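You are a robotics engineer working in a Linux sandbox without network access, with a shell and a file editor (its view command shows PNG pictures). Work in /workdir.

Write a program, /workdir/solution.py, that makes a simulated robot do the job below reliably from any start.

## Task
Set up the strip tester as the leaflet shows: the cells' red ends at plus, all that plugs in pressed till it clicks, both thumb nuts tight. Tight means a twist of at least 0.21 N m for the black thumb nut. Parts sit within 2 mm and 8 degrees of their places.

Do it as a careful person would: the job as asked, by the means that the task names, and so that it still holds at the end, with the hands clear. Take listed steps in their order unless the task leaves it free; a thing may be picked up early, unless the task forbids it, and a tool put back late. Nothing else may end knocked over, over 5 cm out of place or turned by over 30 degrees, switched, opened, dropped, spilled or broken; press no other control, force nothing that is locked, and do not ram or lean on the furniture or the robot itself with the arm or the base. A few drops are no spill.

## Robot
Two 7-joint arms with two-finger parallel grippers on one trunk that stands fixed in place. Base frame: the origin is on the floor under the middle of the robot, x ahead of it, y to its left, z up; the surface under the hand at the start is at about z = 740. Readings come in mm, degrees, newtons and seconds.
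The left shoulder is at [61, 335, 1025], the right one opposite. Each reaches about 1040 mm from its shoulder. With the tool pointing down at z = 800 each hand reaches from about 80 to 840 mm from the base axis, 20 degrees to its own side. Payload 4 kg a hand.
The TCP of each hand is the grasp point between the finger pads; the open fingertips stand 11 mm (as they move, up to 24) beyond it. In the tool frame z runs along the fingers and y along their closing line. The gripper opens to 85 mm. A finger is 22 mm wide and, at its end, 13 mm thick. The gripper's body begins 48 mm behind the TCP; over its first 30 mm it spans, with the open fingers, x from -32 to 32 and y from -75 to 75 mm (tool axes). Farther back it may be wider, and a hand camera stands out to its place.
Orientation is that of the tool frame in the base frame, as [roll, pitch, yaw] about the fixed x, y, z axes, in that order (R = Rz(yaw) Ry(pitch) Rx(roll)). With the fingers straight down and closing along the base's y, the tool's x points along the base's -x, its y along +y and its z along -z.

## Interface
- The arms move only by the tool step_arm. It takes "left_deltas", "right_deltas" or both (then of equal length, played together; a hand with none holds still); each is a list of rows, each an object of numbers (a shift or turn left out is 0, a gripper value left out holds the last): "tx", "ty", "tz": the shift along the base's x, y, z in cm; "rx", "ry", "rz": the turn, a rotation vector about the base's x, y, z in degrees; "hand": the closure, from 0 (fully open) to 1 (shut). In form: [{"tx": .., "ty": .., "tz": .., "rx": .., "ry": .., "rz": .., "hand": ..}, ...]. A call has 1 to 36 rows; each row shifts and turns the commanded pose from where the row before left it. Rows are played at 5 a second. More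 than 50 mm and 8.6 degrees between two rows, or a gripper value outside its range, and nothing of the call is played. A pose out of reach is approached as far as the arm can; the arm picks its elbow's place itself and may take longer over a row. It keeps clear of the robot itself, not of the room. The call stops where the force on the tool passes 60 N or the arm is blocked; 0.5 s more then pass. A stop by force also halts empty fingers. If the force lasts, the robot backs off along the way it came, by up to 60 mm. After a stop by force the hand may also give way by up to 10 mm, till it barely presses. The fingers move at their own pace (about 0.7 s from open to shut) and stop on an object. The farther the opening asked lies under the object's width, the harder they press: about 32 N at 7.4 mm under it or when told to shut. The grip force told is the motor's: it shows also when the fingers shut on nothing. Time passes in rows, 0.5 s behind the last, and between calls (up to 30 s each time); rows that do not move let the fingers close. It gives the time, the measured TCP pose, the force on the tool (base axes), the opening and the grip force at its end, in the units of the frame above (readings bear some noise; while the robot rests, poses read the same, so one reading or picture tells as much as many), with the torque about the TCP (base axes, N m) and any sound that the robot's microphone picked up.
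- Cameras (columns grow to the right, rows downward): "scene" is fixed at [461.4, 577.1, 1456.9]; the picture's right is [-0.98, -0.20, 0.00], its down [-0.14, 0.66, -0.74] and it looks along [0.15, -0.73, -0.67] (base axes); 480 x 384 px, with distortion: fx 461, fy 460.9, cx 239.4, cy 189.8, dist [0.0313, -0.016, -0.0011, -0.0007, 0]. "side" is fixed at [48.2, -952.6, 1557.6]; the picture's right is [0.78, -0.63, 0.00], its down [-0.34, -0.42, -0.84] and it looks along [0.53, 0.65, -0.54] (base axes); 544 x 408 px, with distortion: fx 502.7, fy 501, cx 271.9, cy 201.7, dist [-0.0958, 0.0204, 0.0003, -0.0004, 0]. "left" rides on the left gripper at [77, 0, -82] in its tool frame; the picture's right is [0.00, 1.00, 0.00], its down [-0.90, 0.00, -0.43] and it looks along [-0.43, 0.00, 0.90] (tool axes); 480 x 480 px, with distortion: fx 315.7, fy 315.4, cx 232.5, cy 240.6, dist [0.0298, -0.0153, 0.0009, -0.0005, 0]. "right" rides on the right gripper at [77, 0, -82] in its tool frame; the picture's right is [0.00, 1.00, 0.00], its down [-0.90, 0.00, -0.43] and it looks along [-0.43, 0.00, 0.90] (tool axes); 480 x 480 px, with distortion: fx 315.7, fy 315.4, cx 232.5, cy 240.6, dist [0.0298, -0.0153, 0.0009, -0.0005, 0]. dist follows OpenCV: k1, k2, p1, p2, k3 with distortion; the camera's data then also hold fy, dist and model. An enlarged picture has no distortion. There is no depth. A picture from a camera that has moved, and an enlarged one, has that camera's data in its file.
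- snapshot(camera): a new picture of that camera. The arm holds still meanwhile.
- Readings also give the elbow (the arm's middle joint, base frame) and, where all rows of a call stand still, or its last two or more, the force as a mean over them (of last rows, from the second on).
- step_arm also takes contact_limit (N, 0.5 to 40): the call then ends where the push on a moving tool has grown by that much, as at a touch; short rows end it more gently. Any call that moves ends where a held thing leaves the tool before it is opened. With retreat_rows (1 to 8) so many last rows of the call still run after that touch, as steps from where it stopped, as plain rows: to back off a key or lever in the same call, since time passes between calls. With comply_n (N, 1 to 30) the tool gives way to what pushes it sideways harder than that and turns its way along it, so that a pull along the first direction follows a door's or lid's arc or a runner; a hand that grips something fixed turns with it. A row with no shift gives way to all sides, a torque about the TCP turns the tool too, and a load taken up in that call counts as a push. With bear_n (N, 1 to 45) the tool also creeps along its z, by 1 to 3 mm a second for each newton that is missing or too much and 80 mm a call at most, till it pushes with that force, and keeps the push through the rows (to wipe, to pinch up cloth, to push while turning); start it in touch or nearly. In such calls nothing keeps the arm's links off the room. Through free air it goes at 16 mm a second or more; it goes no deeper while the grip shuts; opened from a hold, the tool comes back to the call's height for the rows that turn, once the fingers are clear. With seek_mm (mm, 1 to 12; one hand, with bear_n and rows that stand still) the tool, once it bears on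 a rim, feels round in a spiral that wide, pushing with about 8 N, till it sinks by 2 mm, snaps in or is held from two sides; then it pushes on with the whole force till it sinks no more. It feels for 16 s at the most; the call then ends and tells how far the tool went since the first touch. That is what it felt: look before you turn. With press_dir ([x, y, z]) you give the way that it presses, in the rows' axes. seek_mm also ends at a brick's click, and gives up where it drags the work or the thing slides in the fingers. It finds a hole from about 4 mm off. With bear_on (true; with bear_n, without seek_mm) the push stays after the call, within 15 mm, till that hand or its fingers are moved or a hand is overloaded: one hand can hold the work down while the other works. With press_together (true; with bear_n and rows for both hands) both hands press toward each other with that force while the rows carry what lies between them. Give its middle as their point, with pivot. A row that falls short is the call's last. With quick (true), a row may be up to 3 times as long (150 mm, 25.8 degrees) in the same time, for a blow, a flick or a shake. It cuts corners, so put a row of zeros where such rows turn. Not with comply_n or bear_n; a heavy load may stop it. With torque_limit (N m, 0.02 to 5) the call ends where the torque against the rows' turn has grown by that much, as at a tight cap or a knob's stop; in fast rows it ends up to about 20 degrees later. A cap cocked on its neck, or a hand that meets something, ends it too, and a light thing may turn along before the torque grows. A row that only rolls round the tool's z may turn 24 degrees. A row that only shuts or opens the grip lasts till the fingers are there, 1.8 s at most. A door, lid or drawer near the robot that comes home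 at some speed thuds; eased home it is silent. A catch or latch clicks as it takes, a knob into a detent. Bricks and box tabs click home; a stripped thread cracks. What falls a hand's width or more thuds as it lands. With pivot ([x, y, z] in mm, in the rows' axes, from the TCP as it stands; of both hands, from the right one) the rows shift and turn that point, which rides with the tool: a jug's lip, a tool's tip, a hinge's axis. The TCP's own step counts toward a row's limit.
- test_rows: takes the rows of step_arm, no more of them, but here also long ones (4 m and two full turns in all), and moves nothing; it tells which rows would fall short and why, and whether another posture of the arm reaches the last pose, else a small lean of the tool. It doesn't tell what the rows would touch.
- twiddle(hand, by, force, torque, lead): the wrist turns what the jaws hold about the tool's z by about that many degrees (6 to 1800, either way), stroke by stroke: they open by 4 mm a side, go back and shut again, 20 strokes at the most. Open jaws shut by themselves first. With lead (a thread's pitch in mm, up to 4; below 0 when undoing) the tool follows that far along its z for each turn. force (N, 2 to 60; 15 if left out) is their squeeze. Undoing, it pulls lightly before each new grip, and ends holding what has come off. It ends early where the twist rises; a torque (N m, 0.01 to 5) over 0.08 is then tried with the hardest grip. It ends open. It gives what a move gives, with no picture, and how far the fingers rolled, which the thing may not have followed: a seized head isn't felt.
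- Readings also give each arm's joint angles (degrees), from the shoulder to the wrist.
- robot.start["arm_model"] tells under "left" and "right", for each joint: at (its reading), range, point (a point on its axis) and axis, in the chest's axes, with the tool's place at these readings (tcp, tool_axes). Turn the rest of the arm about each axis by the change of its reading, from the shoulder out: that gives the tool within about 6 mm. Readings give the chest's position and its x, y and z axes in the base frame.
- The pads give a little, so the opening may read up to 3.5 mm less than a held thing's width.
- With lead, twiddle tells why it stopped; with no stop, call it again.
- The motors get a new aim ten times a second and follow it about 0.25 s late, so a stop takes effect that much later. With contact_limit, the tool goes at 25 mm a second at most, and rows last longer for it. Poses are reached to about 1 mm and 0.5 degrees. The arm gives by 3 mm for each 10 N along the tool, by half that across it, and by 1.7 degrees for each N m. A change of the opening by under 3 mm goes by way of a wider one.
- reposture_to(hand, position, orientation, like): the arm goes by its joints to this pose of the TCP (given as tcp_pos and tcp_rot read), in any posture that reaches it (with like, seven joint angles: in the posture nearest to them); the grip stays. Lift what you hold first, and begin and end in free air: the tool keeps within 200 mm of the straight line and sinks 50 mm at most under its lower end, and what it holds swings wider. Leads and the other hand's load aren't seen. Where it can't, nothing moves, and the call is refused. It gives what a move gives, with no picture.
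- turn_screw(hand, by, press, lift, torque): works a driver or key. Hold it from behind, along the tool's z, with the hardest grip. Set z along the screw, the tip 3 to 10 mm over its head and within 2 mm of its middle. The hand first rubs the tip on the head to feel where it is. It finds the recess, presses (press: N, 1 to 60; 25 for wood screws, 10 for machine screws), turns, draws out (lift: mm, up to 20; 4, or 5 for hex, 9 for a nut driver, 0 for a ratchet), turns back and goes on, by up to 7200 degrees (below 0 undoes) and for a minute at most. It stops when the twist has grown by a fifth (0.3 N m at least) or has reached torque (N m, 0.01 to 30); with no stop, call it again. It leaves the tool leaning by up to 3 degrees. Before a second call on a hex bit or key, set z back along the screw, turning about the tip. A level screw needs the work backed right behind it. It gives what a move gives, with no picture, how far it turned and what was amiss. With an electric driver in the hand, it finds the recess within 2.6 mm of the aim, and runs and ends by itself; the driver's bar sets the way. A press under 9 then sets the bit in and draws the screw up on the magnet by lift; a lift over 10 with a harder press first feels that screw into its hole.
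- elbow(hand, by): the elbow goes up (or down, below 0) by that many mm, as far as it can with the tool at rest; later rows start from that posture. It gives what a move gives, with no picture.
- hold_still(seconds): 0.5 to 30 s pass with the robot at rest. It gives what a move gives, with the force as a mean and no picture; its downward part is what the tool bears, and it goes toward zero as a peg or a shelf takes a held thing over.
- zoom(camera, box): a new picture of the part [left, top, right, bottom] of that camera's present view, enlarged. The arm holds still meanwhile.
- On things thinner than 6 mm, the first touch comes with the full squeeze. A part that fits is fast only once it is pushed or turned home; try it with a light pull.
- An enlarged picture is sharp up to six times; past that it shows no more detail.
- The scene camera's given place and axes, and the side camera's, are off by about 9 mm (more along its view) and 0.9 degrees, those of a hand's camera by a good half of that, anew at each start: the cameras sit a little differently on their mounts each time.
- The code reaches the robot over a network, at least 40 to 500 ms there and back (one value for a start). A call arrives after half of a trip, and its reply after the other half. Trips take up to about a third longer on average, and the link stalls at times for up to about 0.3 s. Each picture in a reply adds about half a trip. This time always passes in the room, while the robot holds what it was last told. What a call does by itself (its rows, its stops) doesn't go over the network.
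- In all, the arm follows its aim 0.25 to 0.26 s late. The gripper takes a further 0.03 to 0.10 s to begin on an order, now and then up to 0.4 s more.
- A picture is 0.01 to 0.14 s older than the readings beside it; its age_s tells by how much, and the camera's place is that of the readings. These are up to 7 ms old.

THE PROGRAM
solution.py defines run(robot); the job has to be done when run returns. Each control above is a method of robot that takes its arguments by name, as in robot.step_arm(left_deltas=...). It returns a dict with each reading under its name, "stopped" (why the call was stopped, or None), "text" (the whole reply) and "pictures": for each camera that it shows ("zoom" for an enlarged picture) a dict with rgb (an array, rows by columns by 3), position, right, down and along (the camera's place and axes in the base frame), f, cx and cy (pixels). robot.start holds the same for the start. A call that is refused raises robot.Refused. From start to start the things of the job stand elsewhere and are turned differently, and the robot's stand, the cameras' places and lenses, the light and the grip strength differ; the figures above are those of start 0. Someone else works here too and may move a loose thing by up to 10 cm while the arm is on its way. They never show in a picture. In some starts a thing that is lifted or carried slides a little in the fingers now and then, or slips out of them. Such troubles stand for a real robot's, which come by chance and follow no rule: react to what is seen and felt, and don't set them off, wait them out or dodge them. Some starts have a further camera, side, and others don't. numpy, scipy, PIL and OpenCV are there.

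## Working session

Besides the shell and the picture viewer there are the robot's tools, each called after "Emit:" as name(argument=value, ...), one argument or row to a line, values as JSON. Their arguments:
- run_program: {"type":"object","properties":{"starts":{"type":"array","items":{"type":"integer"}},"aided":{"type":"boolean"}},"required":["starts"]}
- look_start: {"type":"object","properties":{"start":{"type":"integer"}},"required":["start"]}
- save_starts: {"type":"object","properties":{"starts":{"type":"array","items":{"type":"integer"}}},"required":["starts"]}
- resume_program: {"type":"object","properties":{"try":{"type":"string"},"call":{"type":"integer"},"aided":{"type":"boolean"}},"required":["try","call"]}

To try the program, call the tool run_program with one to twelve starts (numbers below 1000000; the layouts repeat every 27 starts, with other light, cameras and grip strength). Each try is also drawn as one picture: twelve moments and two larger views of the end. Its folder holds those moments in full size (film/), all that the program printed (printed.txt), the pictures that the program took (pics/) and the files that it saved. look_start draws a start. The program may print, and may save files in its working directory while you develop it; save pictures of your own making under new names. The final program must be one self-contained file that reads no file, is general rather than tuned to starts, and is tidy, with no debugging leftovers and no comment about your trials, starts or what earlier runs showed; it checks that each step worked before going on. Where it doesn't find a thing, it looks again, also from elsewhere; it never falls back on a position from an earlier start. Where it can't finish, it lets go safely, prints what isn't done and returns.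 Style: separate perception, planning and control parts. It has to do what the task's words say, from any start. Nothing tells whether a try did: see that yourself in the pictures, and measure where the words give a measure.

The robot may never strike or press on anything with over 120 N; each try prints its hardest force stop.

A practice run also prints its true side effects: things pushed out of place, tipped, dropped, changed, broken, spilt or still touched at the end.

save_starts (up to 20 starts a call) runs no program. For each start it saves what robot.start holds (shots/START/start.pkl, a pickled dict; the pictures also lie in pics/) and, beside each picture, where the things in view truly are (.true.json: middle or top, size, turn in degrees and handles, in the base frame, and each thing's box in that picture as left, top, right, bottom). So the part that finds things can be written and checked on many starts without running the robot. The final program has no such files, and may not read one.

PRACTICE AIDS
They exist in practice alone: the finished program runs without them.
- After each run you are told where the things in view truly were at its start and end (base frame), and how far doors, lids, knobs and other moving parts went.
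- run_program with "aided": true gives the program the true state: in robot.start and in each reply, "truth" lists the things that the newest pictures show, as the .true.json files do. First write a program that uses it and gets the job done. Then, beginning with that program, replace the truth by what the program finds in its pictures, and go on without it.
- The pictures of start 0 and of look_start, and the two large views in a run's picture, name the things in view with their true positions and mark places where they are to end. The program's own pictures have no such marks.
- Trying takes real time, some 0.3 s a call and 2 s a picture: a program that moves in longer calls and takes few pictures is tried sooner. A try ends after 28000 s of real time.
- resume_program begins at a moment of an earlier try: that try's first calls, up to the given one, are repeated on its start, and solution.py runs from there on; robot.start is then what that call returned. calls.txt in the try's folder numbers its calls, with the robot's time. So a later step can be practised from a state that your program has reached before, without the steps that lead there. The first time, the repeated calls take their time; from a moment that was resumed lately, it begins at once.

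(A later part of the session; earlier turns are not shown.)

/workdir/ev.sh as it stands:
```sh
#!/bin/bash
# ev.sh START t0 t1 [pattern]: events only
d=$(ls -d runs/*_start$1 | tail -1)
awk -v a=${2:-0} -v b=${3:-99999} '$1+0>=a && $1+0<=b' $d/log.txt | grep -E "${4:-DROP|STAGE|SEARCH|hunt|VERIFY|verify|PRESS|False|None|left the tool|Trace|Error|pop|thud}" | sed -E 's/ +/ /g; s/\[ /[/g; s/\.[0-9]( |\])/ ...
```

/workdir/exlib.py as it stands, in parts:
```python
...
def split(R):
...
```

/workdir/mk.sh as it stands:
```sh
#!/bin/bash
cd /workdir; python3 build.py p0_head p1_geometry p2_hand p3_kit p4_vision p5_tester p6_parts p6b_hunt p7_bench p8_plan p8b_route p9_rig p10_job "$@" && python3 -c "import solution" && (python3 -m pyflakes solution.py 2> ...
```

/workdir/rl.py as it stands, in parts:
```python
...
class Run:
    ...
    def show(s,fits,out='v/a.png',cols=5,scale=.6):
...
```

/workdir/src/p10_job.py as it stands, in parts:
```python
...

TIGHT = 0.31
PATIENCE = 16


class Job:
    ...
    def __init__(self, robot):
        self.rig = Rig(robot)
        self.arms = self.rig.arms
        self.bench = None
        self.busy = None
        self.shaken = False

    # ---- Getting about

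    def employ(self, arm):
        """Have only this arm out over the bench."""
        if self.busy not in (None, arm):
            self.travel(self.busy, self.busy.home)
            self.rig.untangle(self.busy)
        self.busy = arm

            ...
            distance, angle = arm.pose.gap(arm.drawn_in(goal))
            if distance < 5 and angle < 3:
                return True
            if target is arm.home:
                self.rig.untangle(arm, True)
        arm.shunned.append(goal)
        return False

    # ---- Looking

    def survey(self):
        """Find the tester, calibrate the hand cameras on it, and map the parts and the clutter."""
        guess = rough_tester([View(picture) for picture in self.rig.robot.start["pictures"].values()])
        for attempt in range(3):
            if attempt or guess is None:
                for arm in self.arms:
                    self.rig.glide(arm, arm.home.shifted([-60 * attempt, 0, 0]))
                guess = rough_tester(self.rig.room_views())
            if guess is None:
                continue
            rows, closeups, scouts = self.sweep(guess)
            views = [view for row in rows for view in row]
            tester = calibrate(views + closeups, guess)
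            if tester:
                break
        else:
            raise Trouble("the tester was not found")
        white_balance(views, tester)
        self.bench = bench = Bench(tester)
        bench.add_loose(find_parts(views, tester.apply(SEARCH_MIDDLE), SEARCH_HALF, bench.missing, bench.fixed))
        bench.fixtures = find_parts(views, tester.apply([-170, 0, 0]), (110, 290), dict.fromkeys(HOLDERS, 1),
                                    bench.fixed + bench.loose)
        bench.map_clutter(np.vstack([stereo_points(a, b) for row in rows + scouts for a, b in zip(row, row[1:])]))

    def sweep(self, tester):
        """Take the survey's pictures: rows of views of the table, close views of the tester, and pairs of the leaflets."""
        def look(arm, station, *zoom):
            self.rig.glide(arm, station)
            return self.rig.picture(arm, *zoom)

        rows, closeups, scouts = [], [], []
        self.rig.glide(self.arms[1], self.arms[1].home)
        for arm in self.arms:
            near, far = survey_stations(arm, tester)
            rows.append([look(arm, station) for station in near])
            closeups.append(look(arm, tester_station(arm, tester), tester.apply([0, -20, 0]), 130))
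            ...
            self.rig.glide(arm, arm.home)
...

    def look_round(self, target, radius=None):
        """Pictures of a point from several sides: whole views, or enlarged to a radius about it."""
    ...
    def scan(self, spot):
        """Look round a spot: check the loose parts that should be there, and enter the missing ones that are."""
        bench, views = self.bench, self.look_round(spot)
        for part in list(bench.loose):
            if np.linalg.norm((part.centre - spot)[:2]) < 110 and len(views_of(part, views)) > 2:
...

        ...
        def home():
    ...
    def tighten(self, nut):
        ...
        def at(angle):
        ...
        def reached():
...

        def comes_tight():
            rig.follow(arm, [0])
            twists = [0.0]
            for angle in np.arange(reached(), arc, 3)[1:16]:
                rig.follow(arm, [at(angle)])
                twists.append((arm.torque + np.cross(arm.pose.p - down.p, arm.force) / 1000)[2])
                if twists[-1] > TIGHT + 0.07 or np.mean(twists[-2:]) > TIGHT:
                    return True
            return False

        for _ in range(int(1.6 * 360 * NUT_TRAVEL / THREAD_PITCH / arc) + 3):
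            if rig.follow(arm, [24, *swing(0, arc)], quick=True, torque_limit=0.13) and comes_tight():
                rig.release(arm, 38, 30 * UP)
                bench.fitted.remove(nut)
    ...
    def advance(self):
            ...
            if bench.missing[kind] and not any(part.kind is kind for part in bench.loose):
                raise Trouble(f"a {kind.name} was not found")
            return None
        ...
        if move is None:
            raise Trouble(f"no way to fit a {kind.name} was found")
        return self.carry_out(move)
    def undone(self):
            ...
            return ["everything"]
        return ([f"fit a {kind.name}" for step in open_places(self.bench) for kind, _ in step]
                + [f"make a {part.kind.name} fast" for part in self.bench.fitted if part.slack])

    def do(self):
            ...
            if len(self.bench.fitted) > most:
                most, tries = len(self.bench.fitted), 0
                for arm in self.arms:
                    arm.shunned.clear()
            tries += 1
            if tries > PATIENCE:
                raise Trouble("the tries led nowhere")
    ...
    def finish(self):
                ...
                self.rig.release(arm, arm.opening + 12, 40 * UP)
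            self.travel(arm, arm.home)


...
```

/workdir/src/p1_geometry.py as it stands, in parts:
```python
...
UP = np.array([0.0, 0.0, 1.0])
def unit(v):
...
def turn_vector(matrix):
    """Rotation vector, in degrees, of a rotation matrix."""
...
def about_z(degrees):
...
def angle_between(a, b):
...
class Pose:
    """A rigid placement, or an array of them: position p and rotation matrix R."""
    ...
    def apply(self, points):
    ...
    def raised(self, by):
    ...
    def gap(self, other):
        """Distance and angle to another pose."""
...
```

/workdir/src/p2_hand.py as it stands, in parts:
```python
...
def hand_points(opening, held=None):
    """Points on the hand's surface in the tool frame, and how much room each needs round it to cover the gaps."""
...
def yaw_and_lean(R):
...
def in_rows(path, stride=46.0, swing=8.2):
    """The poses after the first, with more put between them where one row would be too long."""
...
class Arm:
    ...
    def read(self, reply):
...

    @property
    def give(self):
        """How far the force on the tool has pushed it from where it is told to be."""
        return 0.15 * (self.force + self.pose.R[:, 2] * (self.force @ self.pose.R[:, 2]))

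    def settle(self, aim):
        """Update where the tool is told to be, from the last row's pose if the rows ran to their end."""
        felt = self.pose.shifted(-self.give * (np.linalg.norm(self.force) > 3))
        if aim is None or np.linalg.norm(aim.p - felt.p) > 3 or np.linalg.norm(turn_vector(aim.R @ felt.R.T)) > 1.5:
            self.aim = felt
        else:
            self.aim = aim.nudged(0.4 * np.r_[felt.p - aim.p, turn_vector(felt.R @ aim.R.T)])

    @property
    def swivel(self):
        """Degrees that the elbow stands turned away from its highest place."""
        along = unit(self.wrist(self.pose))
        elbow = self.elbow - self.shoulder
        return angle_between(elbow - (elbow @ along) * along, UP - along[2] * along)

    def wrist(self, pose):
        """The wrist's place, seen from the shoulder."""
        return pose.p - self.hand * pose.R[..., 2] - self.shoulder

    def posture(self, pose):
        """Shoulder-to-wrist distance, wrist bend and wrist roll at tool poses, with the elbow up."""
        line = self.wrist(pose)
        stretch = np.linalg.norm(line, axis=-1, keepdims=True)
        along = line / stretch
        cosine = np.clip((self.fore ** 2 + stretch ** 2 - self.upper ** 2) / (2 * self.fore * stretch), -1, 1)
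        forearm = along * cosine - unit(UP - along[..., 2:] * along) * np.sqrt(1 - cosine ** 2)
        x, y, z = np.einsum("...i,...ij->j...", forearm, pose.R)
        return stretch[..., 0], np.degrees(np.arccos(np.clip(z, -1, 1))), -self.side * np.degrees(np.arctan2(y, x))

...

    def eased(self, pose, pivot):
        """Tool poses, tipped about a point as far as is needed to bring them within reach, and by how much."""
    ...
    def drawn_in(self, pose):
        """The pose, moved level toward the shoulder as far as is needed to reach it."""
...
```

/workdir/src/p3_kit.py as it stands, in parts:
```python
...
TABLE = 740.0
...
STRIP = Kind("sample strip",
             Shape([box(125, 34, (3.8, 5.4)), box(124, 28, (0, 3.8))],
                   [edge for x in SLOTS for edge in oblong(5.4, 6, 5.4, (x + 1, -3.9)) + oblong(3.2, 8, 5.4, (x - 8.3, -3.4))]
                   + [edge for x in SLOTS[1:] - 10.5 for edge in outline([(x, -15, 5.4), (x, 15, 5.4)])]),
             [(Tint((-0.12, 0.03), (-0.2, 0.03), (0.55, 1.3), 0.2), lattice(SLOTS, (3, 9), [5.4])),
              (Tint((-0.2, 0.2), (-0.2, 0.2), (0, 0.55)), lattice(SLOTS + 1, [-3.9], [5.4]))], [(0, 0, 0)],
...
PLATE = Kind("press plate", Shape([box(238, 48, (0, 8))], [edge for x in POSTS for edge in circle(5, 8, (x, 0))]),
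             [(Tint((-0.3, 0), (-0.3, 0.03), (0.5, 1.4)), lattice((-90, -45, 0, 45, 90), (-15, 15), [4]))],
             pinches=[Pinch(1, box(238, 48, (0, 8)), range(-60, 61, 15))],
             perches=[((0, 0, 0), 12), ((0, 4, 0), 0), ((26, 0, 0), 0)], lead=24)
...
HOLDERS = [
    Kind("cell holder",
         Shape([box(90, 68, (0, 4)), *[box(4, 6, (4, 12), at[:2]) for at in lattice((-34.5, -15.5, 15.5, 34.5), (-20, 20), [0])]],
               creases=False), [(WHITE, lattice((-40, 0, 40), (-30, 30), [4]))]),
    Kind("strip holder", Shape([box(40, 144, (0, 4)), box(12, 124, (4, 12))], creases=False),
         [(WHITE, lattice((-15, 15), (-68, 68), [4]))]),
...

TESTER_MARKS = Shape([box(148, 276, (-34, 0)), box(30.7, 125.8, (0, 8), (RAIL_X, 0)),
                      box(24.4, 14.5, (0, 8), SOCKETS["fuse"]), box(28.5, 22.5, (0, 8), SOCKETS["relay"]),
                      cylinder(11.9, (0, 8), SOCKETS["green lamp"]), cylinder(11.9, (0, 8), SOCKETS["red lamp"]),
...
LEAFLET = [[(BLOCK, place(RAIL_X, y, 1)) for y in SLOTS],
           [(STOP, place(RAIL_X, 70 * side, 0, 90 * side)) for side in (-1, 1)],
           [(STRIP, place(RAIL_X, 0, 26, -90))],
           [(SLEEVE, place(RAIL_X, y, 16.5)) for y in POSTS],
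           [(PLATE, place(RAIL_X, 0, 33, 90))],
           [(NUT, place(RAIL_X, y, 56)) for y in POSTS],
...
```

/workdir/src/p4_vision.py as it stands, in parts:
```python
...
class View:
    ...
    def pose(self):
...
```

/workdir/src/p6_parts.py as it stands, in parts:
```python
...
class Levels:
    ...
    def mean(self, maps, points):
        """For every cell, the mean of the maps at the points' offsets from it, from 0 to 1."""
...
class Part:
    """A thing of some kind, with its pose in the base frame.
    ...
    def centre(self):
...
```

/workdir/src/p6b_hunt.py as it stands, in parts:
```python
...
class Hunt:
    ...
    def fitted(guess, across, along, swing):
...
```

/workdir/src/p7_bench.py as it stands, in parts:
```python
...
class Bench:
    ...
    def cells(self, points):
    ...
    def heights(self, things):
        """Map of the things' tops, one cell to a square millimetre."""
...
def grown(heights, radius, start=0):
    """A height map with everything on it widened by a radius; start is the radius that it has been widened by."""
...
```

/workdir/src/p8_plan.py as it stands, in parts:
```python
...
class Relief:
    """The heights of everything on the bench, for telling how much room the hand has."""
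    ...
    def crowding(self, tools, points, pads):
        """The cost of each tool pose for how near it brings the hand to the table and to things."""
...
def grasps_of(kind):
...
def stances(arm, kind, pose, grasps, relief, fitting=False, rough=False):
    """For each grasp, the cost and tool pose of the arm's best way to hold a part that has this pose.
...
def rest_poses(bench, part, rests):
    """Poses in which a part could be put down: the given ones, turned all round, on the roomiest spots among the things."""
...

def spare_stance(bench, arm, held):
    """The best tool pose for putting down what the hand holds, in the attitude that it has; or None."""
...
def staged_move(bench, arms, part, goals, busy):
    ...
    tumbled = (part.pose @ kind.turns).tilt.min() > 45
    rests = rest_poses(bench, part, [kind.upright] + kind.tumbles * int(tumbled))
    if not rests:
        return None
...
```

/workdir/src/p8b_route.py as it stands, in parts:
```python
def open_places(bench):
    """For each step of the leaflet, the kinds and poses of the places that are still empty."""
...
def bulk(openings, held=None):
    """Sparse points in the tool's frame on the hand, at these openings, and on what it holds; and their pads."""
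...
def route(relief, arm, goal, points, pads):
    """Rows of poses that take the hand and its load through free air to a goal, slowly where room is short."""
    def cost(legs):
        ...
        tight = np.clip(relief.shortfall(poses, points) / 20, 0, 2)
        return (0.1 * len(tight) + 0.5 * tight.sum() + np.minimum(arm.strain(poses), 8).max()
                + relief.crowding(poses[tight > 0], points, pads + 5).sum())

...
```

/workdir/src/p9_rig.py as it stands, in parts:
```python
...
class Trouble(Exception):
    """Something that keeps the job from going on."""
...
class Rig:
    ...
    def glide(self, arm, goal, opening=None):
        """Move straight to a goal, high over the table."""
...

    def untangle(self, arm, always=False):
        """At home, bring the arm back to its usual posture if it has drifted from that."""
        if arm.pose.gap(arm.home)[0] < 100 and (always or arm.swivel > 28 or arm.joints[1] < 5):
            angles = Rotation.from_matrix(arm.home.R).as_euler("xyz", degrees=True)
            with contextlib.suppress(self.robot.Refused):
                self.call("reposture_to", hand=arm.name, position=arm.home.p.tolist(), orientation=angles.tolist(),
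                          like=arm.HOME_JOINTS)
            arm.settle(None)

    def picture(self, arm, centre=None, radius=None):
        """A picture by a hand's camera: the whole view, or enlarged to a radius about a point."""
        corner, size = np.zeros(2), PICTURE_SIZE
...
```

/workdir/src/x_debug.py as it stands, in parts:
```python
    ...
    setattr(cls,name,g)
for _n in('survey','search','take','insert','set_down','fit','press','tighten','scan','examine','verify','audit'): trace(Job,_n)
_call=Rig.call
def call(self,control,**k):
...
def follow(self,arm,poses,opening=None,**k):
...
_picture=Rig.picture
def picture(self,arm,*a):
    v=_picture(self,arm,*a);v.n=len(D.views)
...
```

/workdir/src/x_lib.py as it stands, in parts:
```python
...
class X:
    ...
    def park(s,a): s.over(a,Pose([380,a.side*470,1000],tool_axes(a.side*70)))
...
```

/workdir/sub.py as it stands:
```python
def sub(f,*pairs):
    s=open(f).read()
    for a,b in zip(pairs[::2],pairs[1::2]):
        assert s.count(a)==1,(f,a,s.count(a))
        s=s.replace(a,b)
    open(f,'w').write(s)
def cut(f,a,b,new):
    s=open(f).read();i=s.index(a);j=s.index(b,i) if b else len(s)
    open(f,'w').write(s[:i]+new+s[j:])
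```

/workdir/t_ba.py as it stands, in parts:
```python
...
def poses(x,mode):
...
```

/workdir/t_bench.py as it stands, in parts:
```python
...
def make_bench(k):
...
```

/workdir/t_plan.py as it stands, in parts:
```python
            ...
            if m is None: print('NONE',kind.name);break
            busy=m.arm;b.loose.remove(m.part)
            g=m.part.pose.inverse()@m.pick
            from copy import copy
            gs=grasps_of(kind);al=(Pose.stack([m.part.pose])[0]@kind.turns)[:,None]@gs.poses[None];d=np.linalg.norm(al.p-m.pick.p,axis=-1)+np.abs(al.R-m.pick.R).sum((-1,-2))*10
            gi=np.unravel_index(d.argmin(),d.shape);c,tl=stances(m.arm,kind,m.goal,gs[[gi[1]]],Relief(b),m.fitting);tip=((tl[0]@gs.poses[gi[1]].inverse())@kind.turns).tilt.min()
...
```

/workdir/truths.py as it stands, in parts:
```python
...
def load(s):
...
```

```bash
cd /workdir && export OMP_NUM_THREADS=1 OPENBLAS_NUM_THREADS=1 && python3 - <<'E'
exec(open('sub.py').read())
cut('src/p2_hand.py','    def posture(self, pose):','    def eased(', '''    @property
    def twisted(self):
        """Whether the wrist has flipped over or the elbow has sunk, so that plans for the usual posture don't hold."""
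        return self.joints[5] < 0 or self.swivel > 70

    def posture(self, pose):
        """At tool poses, with the elbow up: shoulder-to-wrist distance, wrist bend and wrist roll.

        Also gives the part of the bend that lies in the arm's plane; the wrist flips over where that passes zero.
        """
        line = self.wrist(pose)
        stretch = np.linalg.norm(line, axis=-1, keepdims=True)
        along = line / stretch
        above = unit(UP - along[..., 2:] * along)
        cosine = np.clip((self.fore ** 2 + stretch ** 2 - self.upper ** 2) / (2 * self.fore * stretch), -1, 1)
        sine = np.sqrt(1 - cosine ** 2)
        x, y, z = np.einsum("...i,...ij->j...", along * cosine - above * sine, pose.R)
        inward = -((along * sine + above * cosine) * pose.R[..., 2]).sum(-1)
        return stretch[..., 0], *np.degrees([np.arccos(np.clip(z, -1, 1)), -self.side * np.arctan2(y, x), np.arctan2(inward, z)])

    def strain(self, pose):
        """How awkward tool poses are for this arm: 0 is easy, infinity is out of reach."""
        stretch, bend, roll, crook = self.posture(pose)
        across = -self.side * (self.wrist(pose) + self.shoulder)[..., 1]
        possible = ((self.SHORTEST < stretch) & (stretch < self.LONGEST + 3) & (3 < crook) & (bend < 110)
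                    & (np.abs(roll) < 165) & (across < 260))
        excess = [(stretch - 700) / 22, (340 - stretch) / 50, (28 - crook) / 10, (bend - 100) / 10,
                  (np.abs(roll) - 125) / 30, (across - 80) / 100]
        dislike = sum(np.clip(9 - np.linalg.norm(pose.p - other.p, axis=-1) / 20
                              - 12 * np.linalg.norm(pose.R - other.R, axis=(-2, -1)), 0, 6) for other in self.shunned)
        return np.where(possible, np.sum(np.maximum(excess, 0) ** 2, axis=0) + dislike, np.inf)

''')
sub('src/p8b_route.py','''        return (0.1 * len(tight) + 0.5 * tight.sum() + np.minimum(arm.strain(poses), 8).max()
''','''        flipping = np.clip(5 - arm.posture(poses)[3].min(), 0, 12)
        return (0.1 * len(tight) + 0.5 * tight.sum() + np.minimum(arm.strain(poses), 8).max() + flipping
''')
cut('src/p9_rig.py','    def untangle(self','    def picture(', '''    def untangle(self, arm, always=False):
        """From high over the near side of the table, bring the arm home in its usual posture, unless it's there."""
        usual = arm.pose.gap(arm.home)[0] < 30 and arm.swivel < 28 and arm.joints[1] > 5 and not arm.twisted
        if arm.pose.p[2] > TABLE + 220 and arm.pose.p[0] < arm.home.p[0] + 180 and (always or not usual):
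            angles = Rotation.from_matrix(arm.home.R).as_euler("xyz", degrees=True)
            with contextlib.suppress(self.robot.Refused):
                self.call("reposture_to", hand=arm.name, position=arm.home.p.tolist(), orientation=angles.tolist(),
                          like=arm.HOME_JOINTS)
            arm.settle(None)

''')
cut('src/p10_job.py','    def employ(self','    # ---- Looking','''    def park(self, arm, held=None, afresh=False):
        """Take an arm home, and see that it has its usual posture there. Gives whether it got there."""
        if not arm.twisted:
            self.rig.follow(arm, route(Relief(self.bench), arm, arm.home, *bulk([arm.opening], held)))
        if arm.pose.gap(arm.home)[0] > 100:
            way = [arm.aim, arm.aim.raised(arm.home.p[2] - arm.aim.p[2]), Pose(arm.home.p + [60, -100 * arm.side, 0], arm.aim.R)]
            self.rig.follow(arm, [arm.drawn_in(pose) for pose in in_rows(way, 30)])
        self.rig.untangle(arm, afresh)
        return arm.pose.gap(arm.home)[0] < 100

    def employ(self, arm):
        """Have only this arm out over the bench."""
        if self.busy not in (None, arm) and not (self.park(self.busy) or self.park(self.busy)):
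            raise Trouble(f"the {self.busy.name} arm could not be taken out of the way")
        self.busy = arm

    def travel(self, arm, goal, opening=None, held=None, relief=None):
        """Move through free air to a goal, if need be by way of a fresh posture. Gives whether the hand got there."""
        relief = relief or Relief(self.bench)
        points, pads = bulk([arm.opening, opening or arm.opening], held)
        for again in (False, True):
            if again or arm.twisted:
                self.park(arm, held, True)
            if self.rig.follow(arm, route(relief, arm, goal, points, pads), opening):
                return False
            distance, angle = arm.pose.gap(arm.drawn_in(goal))
            if distance < 5 and angle < 3:
                return True
        arm.shunned.append(goal)
        return False

''')
sub('src/p10_job.py','''        self.rig.glide(self.arms[1], self.arms[1].home)
        for arm in self.arms:
''','''        for arm in self.arms:
            self.rig.glide(arm, arm.home)
            self.rig.untangle(arm)
        for arm in self.arms:
''',
'''        def comes_tight():
            rig.follow(arm, [0])
            twists = [0.0]
            for angle in np.arange(reached(), arc, 3)[1:16]:
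                rig.follow(arm, [at(angle)])
                twists.append((arm.torque + np.cross(arm.pose.p - down.p, arm.force) / 1000)[2])
                if twists[-1] > TIGHT + 0.07 or np.mean(twists[-2:]) > TIGHT:
                    return True
            return False

''','''        def comes_tight():
            """Turn on in small steps, aiming at a good margin; the more the pads slip, the less of it is asked."""
            rig.follow(arm, [0])
            for angle in np.arange(reached(), arc, 3)[1:16]:
                rig.follow(arm, [at(angle)])
                twists.append((arm.torque + np.cross(arm.pose.p - down.p, arm.force) / 1000)[2])
                margin = max(0.11 - 0.002 * len(twists), 0.035)
                if twists[-1] > TIGHT + 0.18 or np.mean(sorted(twists)[-2:]) > TIGHT + margin:
                    return True
            return False

        twists = [0.0]
''',
'TIGHT = 0.31\nPATIENCE = 16\n','TIGHT = 0.21\nMOST_TRIES = 16\nMOST_SCANS = 24\n',
'''            if tries > PATIENCE:''','''            if tries > MOST_TRIES:''',
'''                most, tries = len(self.bench.fitted), 0
''','''                most, tries, self.scans = len(self.bench.fitted), 0, 0
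''',
'''        self.shaken = False

    # ----''','''        self.shaken = False
        self.scans = 0

    # ----''',
'''        bench, views = self.bench, self.look_round(spot)
''','''        self.scans += 1
        if self.scans > MOST_SCANS:
            raise Trouble("the search led nowhere")
        bench, views = self.bench, self.look_round(spot)
''',
'''            self.travel(arm, arm.home)
''','''            self.park(arm)
''',
'''        return ([f"fit a {kind.name}" for step in open_places(self.bench) for kind, _ in step]
                + [f"make a {part.kind.name} fast" for part in self.bench.fitted if part.slack])''',
'''        return ([f"{kind.name} (not fitted)" for step in open_places(self.bench) for kind, _ in step]
                + [f"{part.kind.name} (not fast)" for part in self.bench.fitted if part.slack])''',
'raise Trouble(f"a {kind.name} was not found")','raise Trouble(f"the next {kind.name} was not found")',
'raise Trouble(f"no way to fit a {kind.name} was found")','raise Trouble(f"no way to fit the next {kind.name} was found")')
sub('src/x_debug.py',"'verify','audit')","'verify','audit','park')")
sub('t_plan.py',"            busy=m.arm;b.loose.remove(m.part)\n","""            busy=m.arm;b.loose.remove(m.part)
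            if m.goal is None:
                print('FETCH',kind.name,round(m.cost,1),end=' ');b.loose.append(Part(kind,rest_poses(b,m.part,[kind.upright])[0]));continue
""")
E
./mk.sh x_debug && cat t_bench.py | head -30 && (python3 t_plan.py 0 11 18 > /tmp/a.txt 2>&1 & python3 t_plan.py 21 24 26 > /tmp/b.txt 2>&1; wait; cat /tmp/a.txt /tmp/b.txt)
```

```text
exec(open('t_det.py').read().split("if __name__")[0])
BY={k.name:k for k in [*KINDS,*HOLDERS]}
def make_bench(k):
    s,T,arms,V=pickle.load(open(f'cal/{k}.pkl','rb'));b=Bench(T)
    for a in arms.values():a.shunned=[];a.home=Pose([380,a.side*470,1030],tool_axes(a.side*70))
    P=[Part(BY[n],Pose(p,R)) for n,p,R in pickle.load(open(f'cal/parts{k}.pkl','rb'))]
    b.fixtures=[p for p in P if p.kind in HOLDERS];b.add_loose([p for p in P if p.kind not in HOLDERS])
    if not os.path.exists(f'cal/cloud{k}.npy'):
        S=[v for v in V if v.tag=='survey'];C=[v for v in V if v.tag=='scout']
        np.save(f'cal/cloud{k}.npy',np.vstack([stereo_points(a,c) for a,c in [(S[i],S[i+1]) for i in(0,1,3,4,6,7,9,10)]+list(zip(C[::2],C[1::2]))]))
    b.map_clutter(np.load(f'cal/cloud{k}.npy'));return b,list(arms.values())
def show(b):
    H=Relief(b).layers[0];im=cv2.applyColorMap(np.clip(np.sqrt(np.maximum(H-740,0))*14,0,255).astype('u1'),cv2.COLORMAP_TURBO)*(H>700)[...,None].astype('u1')
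    return im[::-1,::-1].copy()
if __name__=='__main__':
    o=[]
    for k in sys.argv[1:]:
        t0=time.time();b,arms=make_bench(k);t1=time.time();o.append(show(b));print(t1-t0,time.time()-t1)
    montage(o,'v/a.png',2,.62,sys.argv[1:])
layout 0 [775. -90.]: bloL5.4/30°w18 [put12 q2.0 tip4 lean41]bloR16.4/40°w30 [put11 q2.0 tip4 lean41]bloR15.2/40°w30 [put13 q2.0 tip5 lean31]bloR15.4/30°w30 [put12 q2.2 tip5 lean31]bloR17.7/26°w30 [put0 q0.1 tip0 lean0]bloL*19.8/0°w18 [put11 q2.2 tip5 lean31]bloR14.6/30°w30 [put0 q0.0 tip0 lean10]stoL*16.7/10°w19 [put10 q0.1 tip5 lean31]stoR10.8/30°w48 [put1 q0.1 tip0 lean10]stoL*20.2/10°w48 [put11 q0.8 tip4 lean51]stoL13.3/50°w48 [put1 q1.4 tip0 lean0]strL*42.8/6°w34 [put0 q2.2 tip0 lean0]strL*42.9/0°w34 [put0 q2.2 tip0 lean0]strL*42.9/0°w34 [put0 q2.2 tip0 lean0]strL*42.9/0°w34 [put0 q2.2 tip0 lean0]strL*42.9/0°w34 [put0 q2.2 tip0 lean0]strL*42.9/0°w34 [put0 q2.2 tip0 lean0]strL*42.9/0°w34 [put0 q2.2 tip0 lean0]strL*42.9/0°w34 [put0 q2.2 tip0 lean0]strL*42.9/0°w34 [put0 q2.2 tip0 lean0]strL*42.9/0°w34 [put0 q2.2 tip0 lean0]strL*42.9/0°w34 [put0 q2.2 tip0 lean0]strL*42.9/0°w34 sleL2.6/40°w17 sleR2.7/20°w17 [put10 q1.3 tip4 lean41]plaR12.2/40°w48 nutR0.8/20°w28 nutR1.4/30°w28 celR3.0/10°w14 celR5.2/0°w14 fusR0.6/10°w24 relR0.9/10°w28 lamR0.7/0°w20 lamR1.0/0°w20 139 s
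layout 11 [725. -90.]: bloR3.7/20°w30 bloR3.8/20°w30 bloR3.3/10°w30 bloR3.0/10°w30 bloR3.2/10°w30 bloR*8.8/10°w18 bloR2.3/10°w30 stoR1.7/20°w48 FETCH end stop 18.1 stoL3.2/30°w48 strR4.2/11°w34 sleR0.7/10°w17 sleR2.6/20°w17 plaR2.0/20°w48 nutR0.4/10°w28 nutR0.9/20°w28 celR1.3/5°w14 celR3.0/7°w14 fusR0.6/0°w24 relR0.3/0°w28 lamR0.7/0°w20 lamR0.7/0°w20 61 s
Traceback (most recent call last):
  File "/workdir/t_plan.py", line 7, in <module>
    b,arms=make_bench(k);T=b.tester.pose;busy=None;t0=time.time();print('layout',k,T.p[:2].round(),end=': ')
           ~~~~~~~~~~^^^
  File "<string>", line 4, in make_bench
FileNotFoundError: [Errno 2] No such file or directory: 'cal/18.pkl'
Traceback (most recent call last):
  File "/workdir/t_plan.py", line 7, in <module>
    b,arms=make_bench(k);T=b.tester.pose;busy=None;t0=time.time();print('layout',k,T.p[:2].round(),end=': ')
           ~~~~~~~~~~^^^
  File "<string>", line 4, in make_bench
FileNotFoundError: [Errno 2] No such file or directory: 'cal/21.pkl'
```

```bash
cd /workdir && export OMP_NUM_THREADS=1 OPENBLAS_NUM_THREADS=1 && cat tester.json | tr -d ' \n' | cut -c1-900; echo; ./ev.sh 135 0 9999 "TAKE|Trace|Error" 150 | tail -22; ls cal
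```

```text
{"0":[775,-90],"1":[725,110],"2":[725,-40],"3":[625,-40],"4":[625,10],"5":[625,10],"6":[475,-140],"7":[625,60],"8":[675,-40],"9":[625,60],"10":[725,-40],"11":[725,-90],"12":[625,-40],"13":[675,10],"14":[725,110],"15":[725,110],"16":[625,-90],"17":[725,110],"18":[625,110],"19":[725,110],"20":[675,10],"21":[725,10],"22":[675,-40],"23":[675,-40],"24":[575,60],"25":[675,-40],"26":[675,60]}

 48 TAKE <move 5 L <block [699 205 752] t0 h36 s0.76> pick [688 196 777] y36 l[24 18] w18 to [809 -38 775] fit>
 105 TAKE <move 15 R <block [548 45 752] t0 h-3 s0.80> pick [547 30 775] y-93 l[2 40] w30 to [809 -59 775] fit>
 151 TAKE <move 14 R <block [562 -81 752] t0 h160 s0.81> pick [557 -95 775] y-110 l[14 38] w30 to [809 -80 775] fit>
 188 TAKE <move 12 R <block [528 -0 752] t0 h140 s0.74> pick [519 -12 775] y50 l[25 31] w30 to [809 -101 775] fit>
 229 TAKE <move 14 R <block [571 96 752] t0 h46 s0.66> pick [578 88 778] y-44 l[-21 21] w30 to [809 -122 775] fit>
 246 TAKE <move 15 R <block [571 96 752] t0 h46 s0.66> pick [578 88 778] y136 l[-21 21] w30 to [809 -122 775] fit>
 281 TAKE <move 19 L <block [722 115 752] t0 h51 s0.73> pick [722 115 767] y141 l[0 0] w30 to [720 154 740] STAGE>
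 314 TAKE <move 14 R <block [719 154 752] t0 h-30 s1.00> pick [714 145 778] y-120 l[15 26] w30 to [809 -143 775] fit>
 329 TAKE <move 14 R <block [719 154 752] t0 h-30 s1.00> pick [714 145 778] y60 l[15 26] w30 to [809 -143 775] fit>
 365 TAKE <move 15 L <stop [778 213 756] t0 h156 s0.80> pick [765 219 771] y156 l[46 -20] w48 to [809 -20 774] fit>
 458 TAKE <move 15 L <stop [729 174 756] t0 h94 s0.98> pick [729 174 767] y-86 l[0 0] w48 to [560 -71 740] STAGE>
 503 TAKE <move 11 R <stop [561 -70 756] t0 h-90 s1.00> pick [561 -76 773] y-90 l[0 30] w48 to [809 -160 774] fit>
 519 TAKE <move 11 R <stop [561 -70 756] t0 h-90 s1.00> pick [561 -76 773] y90 l[0 30] w48 to [809 -160 774] fit>
 554 TAKE <move 19 L <stop [782 99 756] t0 h6 s0.91> pick [777 98 778] y-174 l[20 2] w48 to [715 114 740] STAGE>
 586 TAKE <move 13 R <stop [715 113 756] t0 h0 s1.00> pick [697 113 773] y-180 l[50 0] w48 to [809 -20 774] fit>
 612 TAKE <move 19 R <stop [714 112 756] t0 h0 s1.00> pick [697 112 773] y-180 l[50 0] w48 to [809 -20 774] fit>
 619 TAKE <move 19 L <stop [714 112 756] t0 h0 s1.00> pick [719 112 770] y90 l[0 0] w19 to [560 -61 740] STAGE>
 700 TAKE <move 17 R <stop [797 134 756] t0 h0 s0.95> pick [786 134 768] y-180 l[40 0] w48 to [809 -20 774] fit>
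 721 TAKE <move 20 L <stop [797 134 756] t0 h0 s0.95> pick [794 134 769] y-180 l[10 0] w48 to [560 -61 740] STAGE>
 788 TAKE <move 18 L <stop [730 119 756] t0 h-34 s1.00> pick [732 114 773] y56 l[6 8] w19 to [560 -61 740] STAGE>
0.pkl
1.pkl
10.pkl
11.pkl
12.pkl
2.pkl
3.pkl
4.pkl
5.pkl
6.pkl
7.pkl
8.pkl
9.pkl
cloud0.npy
cloud1.npy
cloud10.npy
cloud11.npy
cloud12.npy
cloud2.npy
cloud3.npy
cloud4.npy
cloud5.npy
cloud6.npy
cloud7.npy
cloud8.npy
cloud9.npy
parts0.pkl
parts1.pkl
parts10.pkl
parts11.pkl
parts12.pkl
parts2.pkl
parts3.pkl
parts4.pkl
parts5.pkl
parts6.pkl
parts7.pkl
parts8.pkl
parts9.pkl
```

```bash
cd /workdir && export OMP_NUM_THREADS=1 OPENBLAS_NUM_THREADS=1 && cat > t_strip.py <<'E'
exec(open('t_bench.py').read().rsplit("if __name__",1)[0])
b,arms=make_bench(0);T=b.tester.pose
for step in LEAFLET[:2]:
    for k,p in step:
        b.fitted.append(Part(k,T@p));b.loose.remove([q for q in b.loose if q.kind is k][0])
part=[q for q in b.loose if q.kind is STRIP][0];goal=T@LEAFLET[2][0][1];rel=Relief(b,part);G=grasps_of(STRIP)
print(len(G.costs),part.centre,part.pose.heading)
for a in arms:
    c,t=stances(a,STRIP,goal,G,rel,True);cp,tp=stances(a,STRIP,part.pose,G,rel)
    for i in np.argsort(c+G.costs)[:6]:
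        print(a.name,'put %.1f q %.1f pick %.1f'%(c[i],G.costs[i],cp[i]),G.poses.p[i].round(),t.p[i].round(),np.round(yaw_and_lean(t.R[i])[0]),yaw_and_lean(t.R[i])[1].round(),np.round(a.posture(t[i])),'strain %.1f'%a.strain(t[i].raised(10)),'crowd %.1f'%rel.crowding(t[i][None],*hand_points(40,34))[0])
E
python3 t_strip.py
```

```text
5286 [ 579.91 -131.69  749.25] -175.54142875296964
left put 22.1 q 1.3 pick inf [-21.   0.  20.] [805. -69. 819.] 94.0 [  9. -51.] [720.  63.  94.  49.] strain 0.8 crowd 3.1
left put 22.4 q 1.3 pick inf [-21.   0.  20.] [805. -69. 819.] -86.0 [  9. -51.] [720.  63. -86.  49.] strain 0.8 crowd 3.1
left put 21.7 q 2.0 pick inf [-22.   0.  22.] [805. -67. 821.] 94.0 [  9. -51.] [720.  63.  94.  49.] strain 0.8 crowd 3.1
left put 22.0 q 2.0 pick inf [-22.   0.  22.] [805. -67. 821.] -86.0 [  9. -51.] [720.  63. -86.  49.] strain 0.8 crowd 3.1
left put 22.4 q 3.3 pick inf [-47.   0.  23.] [802. -42. 821.] 93.0 [  9. -42.] [717.  62.  89.  54.] strain 0.6 crowd 1.3
left put 22.6 q 3.3 pick inf [-47.   0.  23.] [802. -42. 821.] -87.0 [  9. -42.] [717.  62. -91.  54.] strain 0.6 crowd 1.3
right put 10.4 q 2.0 pick inf [22.  0. 22.] [ 806. -112.  821.] -92.0 [ 6. 50.] [721.  77. 101.  70.] strain 0.9 crowd 1.6
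right put 10.7 q 2.0 pick inf [22.  0. 22.] [ 806. -112.  821.] 88.0 [ 6. 50.] [721.  77. -79.  70.] strain 0.9 crowd 1.7
right put 10.9 q 1.9 pick inf [17.  0. 23.] [ 806. -107.  823.] -92.0 [ 6. 40.] [721.  75.  95.  70.] strain 0.9 crowd 1.6
right put 10.6 q 2.2 pick inf [-8.  0. 22.] [808. -82. 822.] -92.0 [ 6. 50.] [723.  76.  99.  68.] strain 1.1 crowd 1.7
right put 10.6 q 2.2 pick inf [27.  0. 23.] [ 806. -117.  823.] -92.0 [ 6. 40.] [720.  75.  96.  71.] strain 0.9 crowd 1.6
right put 10.4 q 2.4 pick inf [46.  0. 21.] [ 805. -135.  821.] -92.0 [ 6. 40.] [719.  76.  97.  72.] strain 0.8 crowd 1.7
```

```bash
cd /workdir && export OMP_NUM_THREADS=1 OPENBLAS_NUM_THREADS=1 && cat >> t_strip.py <<'E'
print('tilt',part.pose.tilt,turn_vector(part.pose.R@about_z(-part.pose.heading)))
for a in arms:
    c,t=stances(a,STRIP,goal,G,rel,True);cp,tp=stances(a,STRIP,part.pose,G,rel)
    for i in np.argsort(c+G.costs+cp)[:5]:
        print(a.name,'put %.1f q %.1f pick %.1f'%(c[i],G.costs[i],cp[i]),G.poses.p[i].round(),t.p[i].round(),yaw_and_lean(t.R[i])[1].round(),yaw_and_lean(tp.R[i])[1].round(),np.round(a.posture(tp[i])),'strain %.1f'%a.strain(tp[i].raised(10)),'crowd %.1f'%rel.crowding(tp[i][None],*hand_points(40,34))[0])
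print([ (f.kind.name,f.centre.round(),round(f.pose.heading)) for f in b.fixtures])
E
python3 t_strip.py | tail -12; python3 - <<'E'
import json
for k in (0,27,54):
    import glob
    f=sorted(glob.glob(f'/workdir/shots/{k}/**/*.true.json',recursive=True))
    for g in f:
        d=json.load(open(g))
        L=d if isinstance(d,list) else d.get('things',d)
        for t in (L if isinstance(L,list) else L.values()):
            if 'strip' in json.dumps(t)[:60] and 'tester' not in json.dumps(t)[:60]: print(k,json.dumps(t)[:200])
        break
E
```

```text
tilt 6.358257617353522 [ 1.08 -6.27  0.03]
left put inf q 4.5 pick 1.8 [-50.   0.  26.] [801. -36. 816.] [ 20. -10.] [6. 1.] [712.  74. -47.  74.] strain 0.7 crowd 0.8
left put inf q 3.7 pick 4.2 [-50.   0.  25.] [802. -36. 815.] [ 20. -10.] [6. 1.] [712.  74. -47.  74.] strain 0.7 crowd 3.2
left put inf q 3.1 pick 7.4 [-50.   0.  24.] [802. -36. 814.] [ 20. -10.] [6. 1.] [712.  74. -47.  74.] strain 0.7 crowd 6.5
left put inf q 2.8 pick 62.6 [-50.   0.  23.] [802. -36. 813.] [ 20. -10.] [6. 1.] [712.  74. -47.  74.] strain 0.7 crowd 61.7
left put inf q 2.5 pick 66.1 [-50.   0.  22.] [803. -37. 812.] [ 20. -10.] [6. 1.] [712.  74. -47.  74.] strain 0.7 crowd 65.1
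right put inf q 4.5 pick 1.1 [-50.   0.  26.] [801. -43. 831.] [16.  6.] [6. 1.] [575.  44. -17.  44.] strain 0.0 crowd 0.8
right put inf q 3.7 pick 3.5 [-50.   0.  25.] [801. -43. 830.] [16.  6.] [6. 1.] [575.  44. -17.  44.] strain 0.0 crowd 3.2
right put inf q 3.1 pick 6.7 [-50.   0.  24.] [802. -43. 829.] [16.  6.] [6. 1.] [575.  44. -17.  44.] strain 0.0 crowd 6.5
right put inf q 2.8 pick 61.9 [-50.   0.  23.] [802. -42. 828.] [16.  6.] [6. 1.] [575.  44. -17.  44.] strain 0.0 crowd 61.7
right put inf q 2.5 pick 65.4 [-50.   0.  22.] [802. -42. 827.] [16.  6.] [6. 1.] [575.  44. -17.  44.] strain 0.0 crowd 65.1
[('cell holder', array([ 625., -305.,  746.]), 0), ('strip holder', array([ 635., -165.,  746.]), 0), ('plate holder', array([635.,  50., 746.]), 0)]
0 {"name": "sample strip", "centre": [580.0, -132.0, 750.0], "size": [126.0, 34.0, 6.0], "yaw": -176.0, "tilt": 6, "foot_top_z": [740.0, 760.0], "box": [25, 218, 75, 307]}
27 {"name": "sample strip", "centre": [580.0, -132.0, 750.0], "size": [126.0, 34.0, 6.0], "yaw": -176.0, "tilt": 6, "foot_top_z": [740.0, 760.0], "box": [30, 209, 75, 288]}
54 {"name": "sample strip", "centre": [580.0, -132.0, 750.0], "size": [126.0, 34.0, 6.0], "yaw": -176.0, "tilt": 6, "foot_top_z": [740.0, 760.0], "box": [37, 209, 85, 299]}
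```

```bash
cd /workdir && export OMP_NUM_THREADS=1 OPENBLAS_NUM_THREADS=1 && cat > t_strip2.py <<'E'
exec(open('t_strip.py').read().split("for a in arms")[0])
R=rest_poses(b,part,[STRIP.upright]);print(len(R),sorted({tuple(r.p[:2].round()) for r in R}))
a=arms[1];c,t=stances(a,STRIP,goal,G,rel,True);u=np.flatnonzero(c+G.costs<30);print(len(u))
out=[]
for r in R+[Pose([600,-100,740],about_z(-90)),Pose([650,-20,740],about_z(-90))]:
    cp,tp=stances(a,STRIP,r,G[u],rel);i=np.argmin(cp+c[u]+G.costs[u])
    out.append((round(cp[i]+c[u][i]+G.costs[u][i],1),f'{r.p[:2].round()} h{r.heading:.0f} put {c[u][i]:.1f} q {G.costs[u][i]:.1f} pick {cp[i]:.1f} {G.poses.p[u][i].round()} {yaw_and_lean(tp.R[i])[1].round()} crowd {rel.crowding(tp[i][None],*hand_points(40,34))[0]:.1f}'))
for o in sorted(out)[:8]:print(o)
# lowest finger point for each useful grasp
pts,pads=hand_points(40,34)
low=np.array([G.poses[i].apply(pts)[:,2].min() for i in u]);print('clear of table:',[(round(c[u][i]+G.costs[u][i],1),round(low[i],1),G.poses.p[u][i].round().tolist(),round(angle_between(G.poses.R[u][i][:,2],-UP))) for i in np.argsort(c[u]+G.costs[u]) if low[i]>0.6][:8])
cv2.imwrite('v/a.png',cv2.resize(show(b),None,fx=.8,fy=.8))
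E
python3 t_strip2.py
```

```text
5286 [ 579.91 -131.69  749.25] -175.54142875296964
18 [(np.float64(560.0), np.float64(-75.0)), (np.float64(585.0), np.float64(-200.0)), (np.float64(585.0), np.float64(-185.0)), (np.float64(720.0), np.float64(140.0)), (np.float64(725.0), np.float64(140.0)), (np.float64(730.0), np.float64(145.0)), (np.float64(735.0), np.float64(140.0)), (np.float64(745.0), np.float64(115.0)), (np.float64(745.0), np.float64(120.0)), (np.float64(750.0), np.float64(140.0)), (np.float64(785.0), np.float64(-310.0)), (np.float64(785.0), np.float64(-305.0))]
170
(np.float64(inf), '[ 585. -185.] h90 put 11.4 q 3.2 pick inf [-28.   0.  22.] [ -0. -50.] crowd 602.2')
(np.float64(inf), '[ 585. -200.] h-90 put 11.4 q 3.2 pick inf [-28.   0.  22.] [ 0. 50.] crowd 606.5')
(np.float64(inf), '[ 600. -100.] h-90 put 11.4 q 3.2 pick inf [-28.   0.  22.] [-0. 50.] crowd 629.1')
(np.float64(inf), '[ 785. -305.] h60 put 11.4 q 3.2 pick inf [-28.   0.  22.] [  4. -39.] crowd 602.1')
(np.float64(inf), '[ 785. -310.] h-120 put 11.4 q 3.2 pick inf [-28.   0.  22.] [25. 43.] crowd 552.4')
(np.float64(inf), '[560. -75.] h-90 put 11.4 q 3.2 pick inf [-28.   0.  22.] [ 0. 50.] crowd 541.2')
(np.float64(inf), '[560. -75.] h90 put 11.4 q 3.2 pick inf [-28.   0.  22.] [ -0. -50.] crowd 540.3')
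(np.float64(inf), '[650. -20.] h-90 put 11.4 q 3.2 pick inf [-28.   0.  22.] [-0. 50.] crowd 646.4')
clear of table: []
```

```bash
cd /workdir && export OMP_NUM_THREADS=1 OPENBLAS_NUM_THREADS=1 && grep -n "def laid_flat" -A14 src/p6*.py | cut -c1-170; python3 - <<'E'
exec(open('sub.py').read())
sub('src/p3_kit.py','''
TESTER_MARKS = ''','''
# How the flat parts rest on their holders, where leaning fingers have room to take them.
SEATS = {(STRIP, HOLDERS[1]): [Pose([0, 0, 12], about_z(heading)) for heading in (90, -90)],
         (PLATE, HOLDERS[2]): [Pose([0, 0, 12], about_z(90))]}

TESTER_MARKS = ''')
sub('src/p8_plan.py','''def spare_stance(''','''def seat_poses(bench, part):
    """Poses in which a part could be put back on its holder, if no other part is in the way there."""
    poses = [holder.pose @ seat for holder in bench.fixtures for seat in SEATS.get((part.kind, holder.kind), [])]
    taken = grown(bench.heights([other for other in bench.loose if other is not part]), 3) > TABLE + 10
    return [pose for pose in poses if not taken[bench.cells(Part(part.kind, pose).tops)].any()]


def spare_stance(''',
'''[kind.upright] + kind.tumbles * int(tumbled))
''','''[kind.upright] + kind.tumbles * int(tumbled)) + seat_poses(bench, part)
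''')
E
./mk.sh x_debug && (python3 t_plan.py 0 1 > /tmp/a.txt 2>&1 & python3 t_plan.py 2 6 8 10 > /tmp/b.txt 2>&1; wait; cat /tmp/a.txt /tmp/b.txt)
```

```text
src/p6_parts.py:211:def laid_flat(kind, pose):
src/p6_parts.py-212-    """The nearest pose in which the part rests level on the table, or None if it is not close to one."""
src/p6_parts.py-213-    centre = pose.apply(kind.shape.centre)
src/p6_parts.py-214-    for rest in [kind.upright, *kind.tumbles]:
src/p6_parts.py-215-        ups = (kind.turns.R @ rest.R[2]) @ pose.R.T
src/p6_parts.py-216-        up = ups[ups[:, 2].argmax()]
src/p6_parts.py-217-        lift = rest.apply(kind.shape.centre)[2] - centre[2]
src/p6_parts.py-218-        if abs(lift) < 2.0 and np.radians(angle_between(up, UP)) * kind.shape.radius < 2.0:
src/p6_parts.py-219-            return pose.swung(turn_between(up, UP), centre).raised(lift)
src/p6_parts.py-220-    return None
src/p6_parts.py-221-
src/p6_parts.py-222-
src/p6_parts.py-223-class Held(Part):
src/p6_parts.py-224-    """A part between the pads, with its pose in the tool's frame and the width that is held, by default that of two faces."""
src/p6_parts.py-225-
layout 0 [775. -90.]: bloL5.4/30°w18 [put12 q2.0 tip4 lean41]bloR16.4/40°w30 [put11 q2.0 tip4 lean41]bloR15.2/40°w30 [put13 q2.0 tip5 lean31]bloR15.4/30°w30 [put12 q2.2 tip5 lean31]bloR17.7/26°w30 [put0 q0.1 tip0 lean0]bloL*19.8/0°w18 [put11 q2.2 tip5 lean31]bloR14.6/30°w30 [put0 q0.0 tip0 lean10]stoL*16.7/10°w19 [put10 q0.1 tip5 lean31]stoR10.8/30°w48 [put1 q0.1 tip0 lean10]stoL*20.2/10°w48 [put11 q0.8 tip4 lean51]stoL13.3/50°w48 [put0 q0.4 tip0 lean0]strR*20.2/6°w34 [put11 q1.9 tip4 lean41]strR13.9/40°w34 sleR2.1/20°w17 [put25 q0.4 tip4 lean32]sleR9.5/30°w17 [put11 q1.1 tip4 lean41]plaR12.8/40°w48 nutR0.8/20°w28 nutR1.4/30°w28 celR3.0/10°w14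 celR5.2/0°w14 fusR0.6/10°w24 relR0.9/10°w28 lamR0.7/0°w20 lamR1.0/0°w20 126 s
layout 1 [725. 110.]: bloL3.7/20°w30 bloL4.0/10°w30 bloL3.4/10°w30 bloL3.2/10°w30 bloL3.5/10°w30 bloL4.9/20°w30 stoL1.2/10°w48 stoL3.5/20°w48 strL3.1/10°w34 sleL0.7/10°w17 sleR2.7/30°w17 plaL3.3/20°w48 nutR1.6/20°w28 [put1 q2.0 tip0 lean40]nutR71.4/40°w28 celL5.3/24°w14 celL4.8/15°w14 fusL1.2/0°w24 relR1.5/20°w28 lamL1.3/0°w20 lamL1.1/10°w20 54 s
layout 2 [726. -40.]: bloL3.3/20°w18 bloL5.1/30°w30 bloR5.3/20°w30 bloR4.5/20°w30 bloR4.3/20°w30 bloR3.4/10°w30 stoL3.3/20°w48 stoL4.6/50°w48 FETCH sample strip 23.9 [put0 q1.4 tip0 lean0]strL*12.4/0°w34 strR4.6/30°w34 sleR0.9/10°w17 sleL4.3/40°w17 plaR3.2/30°w48 nutR0.7/10°w28 nutR1.3/20°w28 celR2.0/10°w14 celR3.7/4°w14 fusR1.1/10°w24 relR0.2/0°w28 lamR0.8/0°w20 lamR0.6/0°w20 82 s
layout 6 [ 475. -140.]: bloR1.4/0°w30 bloR1.6/0°w30 bloR1.9/10°w30 bloR2.0/10°w30 bloR3.7/20°w30 bloR3.5/20°w30 stoR0.4/0°w48 stoR0.5/10°w48 strR2.3/10°w34 sleR0.1/0°w17 sleR0.9/20°w17 plaR1.1/4°w48 nutR0.4/0°w28 nutR0.6/0°w28 celR4.6/7°w14 celR5.1/11°w14 fusR5.0/0°w12 relR0.3/0°w28 lamR0.7/0°w20 lamR1.2/10°w20 52 s
layout 8 [675. -40.]: bloR2.1/10°w30 bloR2.0/10°w30 bloR1.9/0°w30 bloR2.2/10°w30 bloL2.5/10°w30 bloL*6.6/10°w18 bloR2.0/0°w30 stoL1.1/10°w48 stoL3.5/20°w48 strR2.2/10°w34 sleR0.1/0°w17 sleR1.4/20°w17 plaR1.1/10°w48 nutR0.3/0°w28 nutR0.9/20°w28 celR2.0/0°w14 celR2.4/7°w14 fusR0.6/0°w24 relR0.2/0°w28 lamR0.8/0°w20 lamR0.7/0°w20 53 s
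layout 10 [725. -40.]: bloL3.4/20°w18 bloL4.8/30°w30 bloR5.3/20°w30 bloR5.3/20°w30 [put0 q0.0 tip0 lean0]bloL*9.8/0°w18 bloR4.3/20°w30 [put0 q0.4 tip0 lean10]bloR*10.0/10°w18 bloR3.2/10°w30 stoR1.5/30°w48 stoR6.7/43°w48 strR4.6/30°w34 sleR0.9/10°w17 sleR3.4/30°w17 plaR2.5/30°w48 nutR0.5/10°w28 nutR1.2/20°w28 celR2.3/11°w14 celR3.0/10°w14 fusR0.5/0°w24 relR0.3/0°w28 lamR0.7/0°w20 lamR0.6/0°w20 55 s
```

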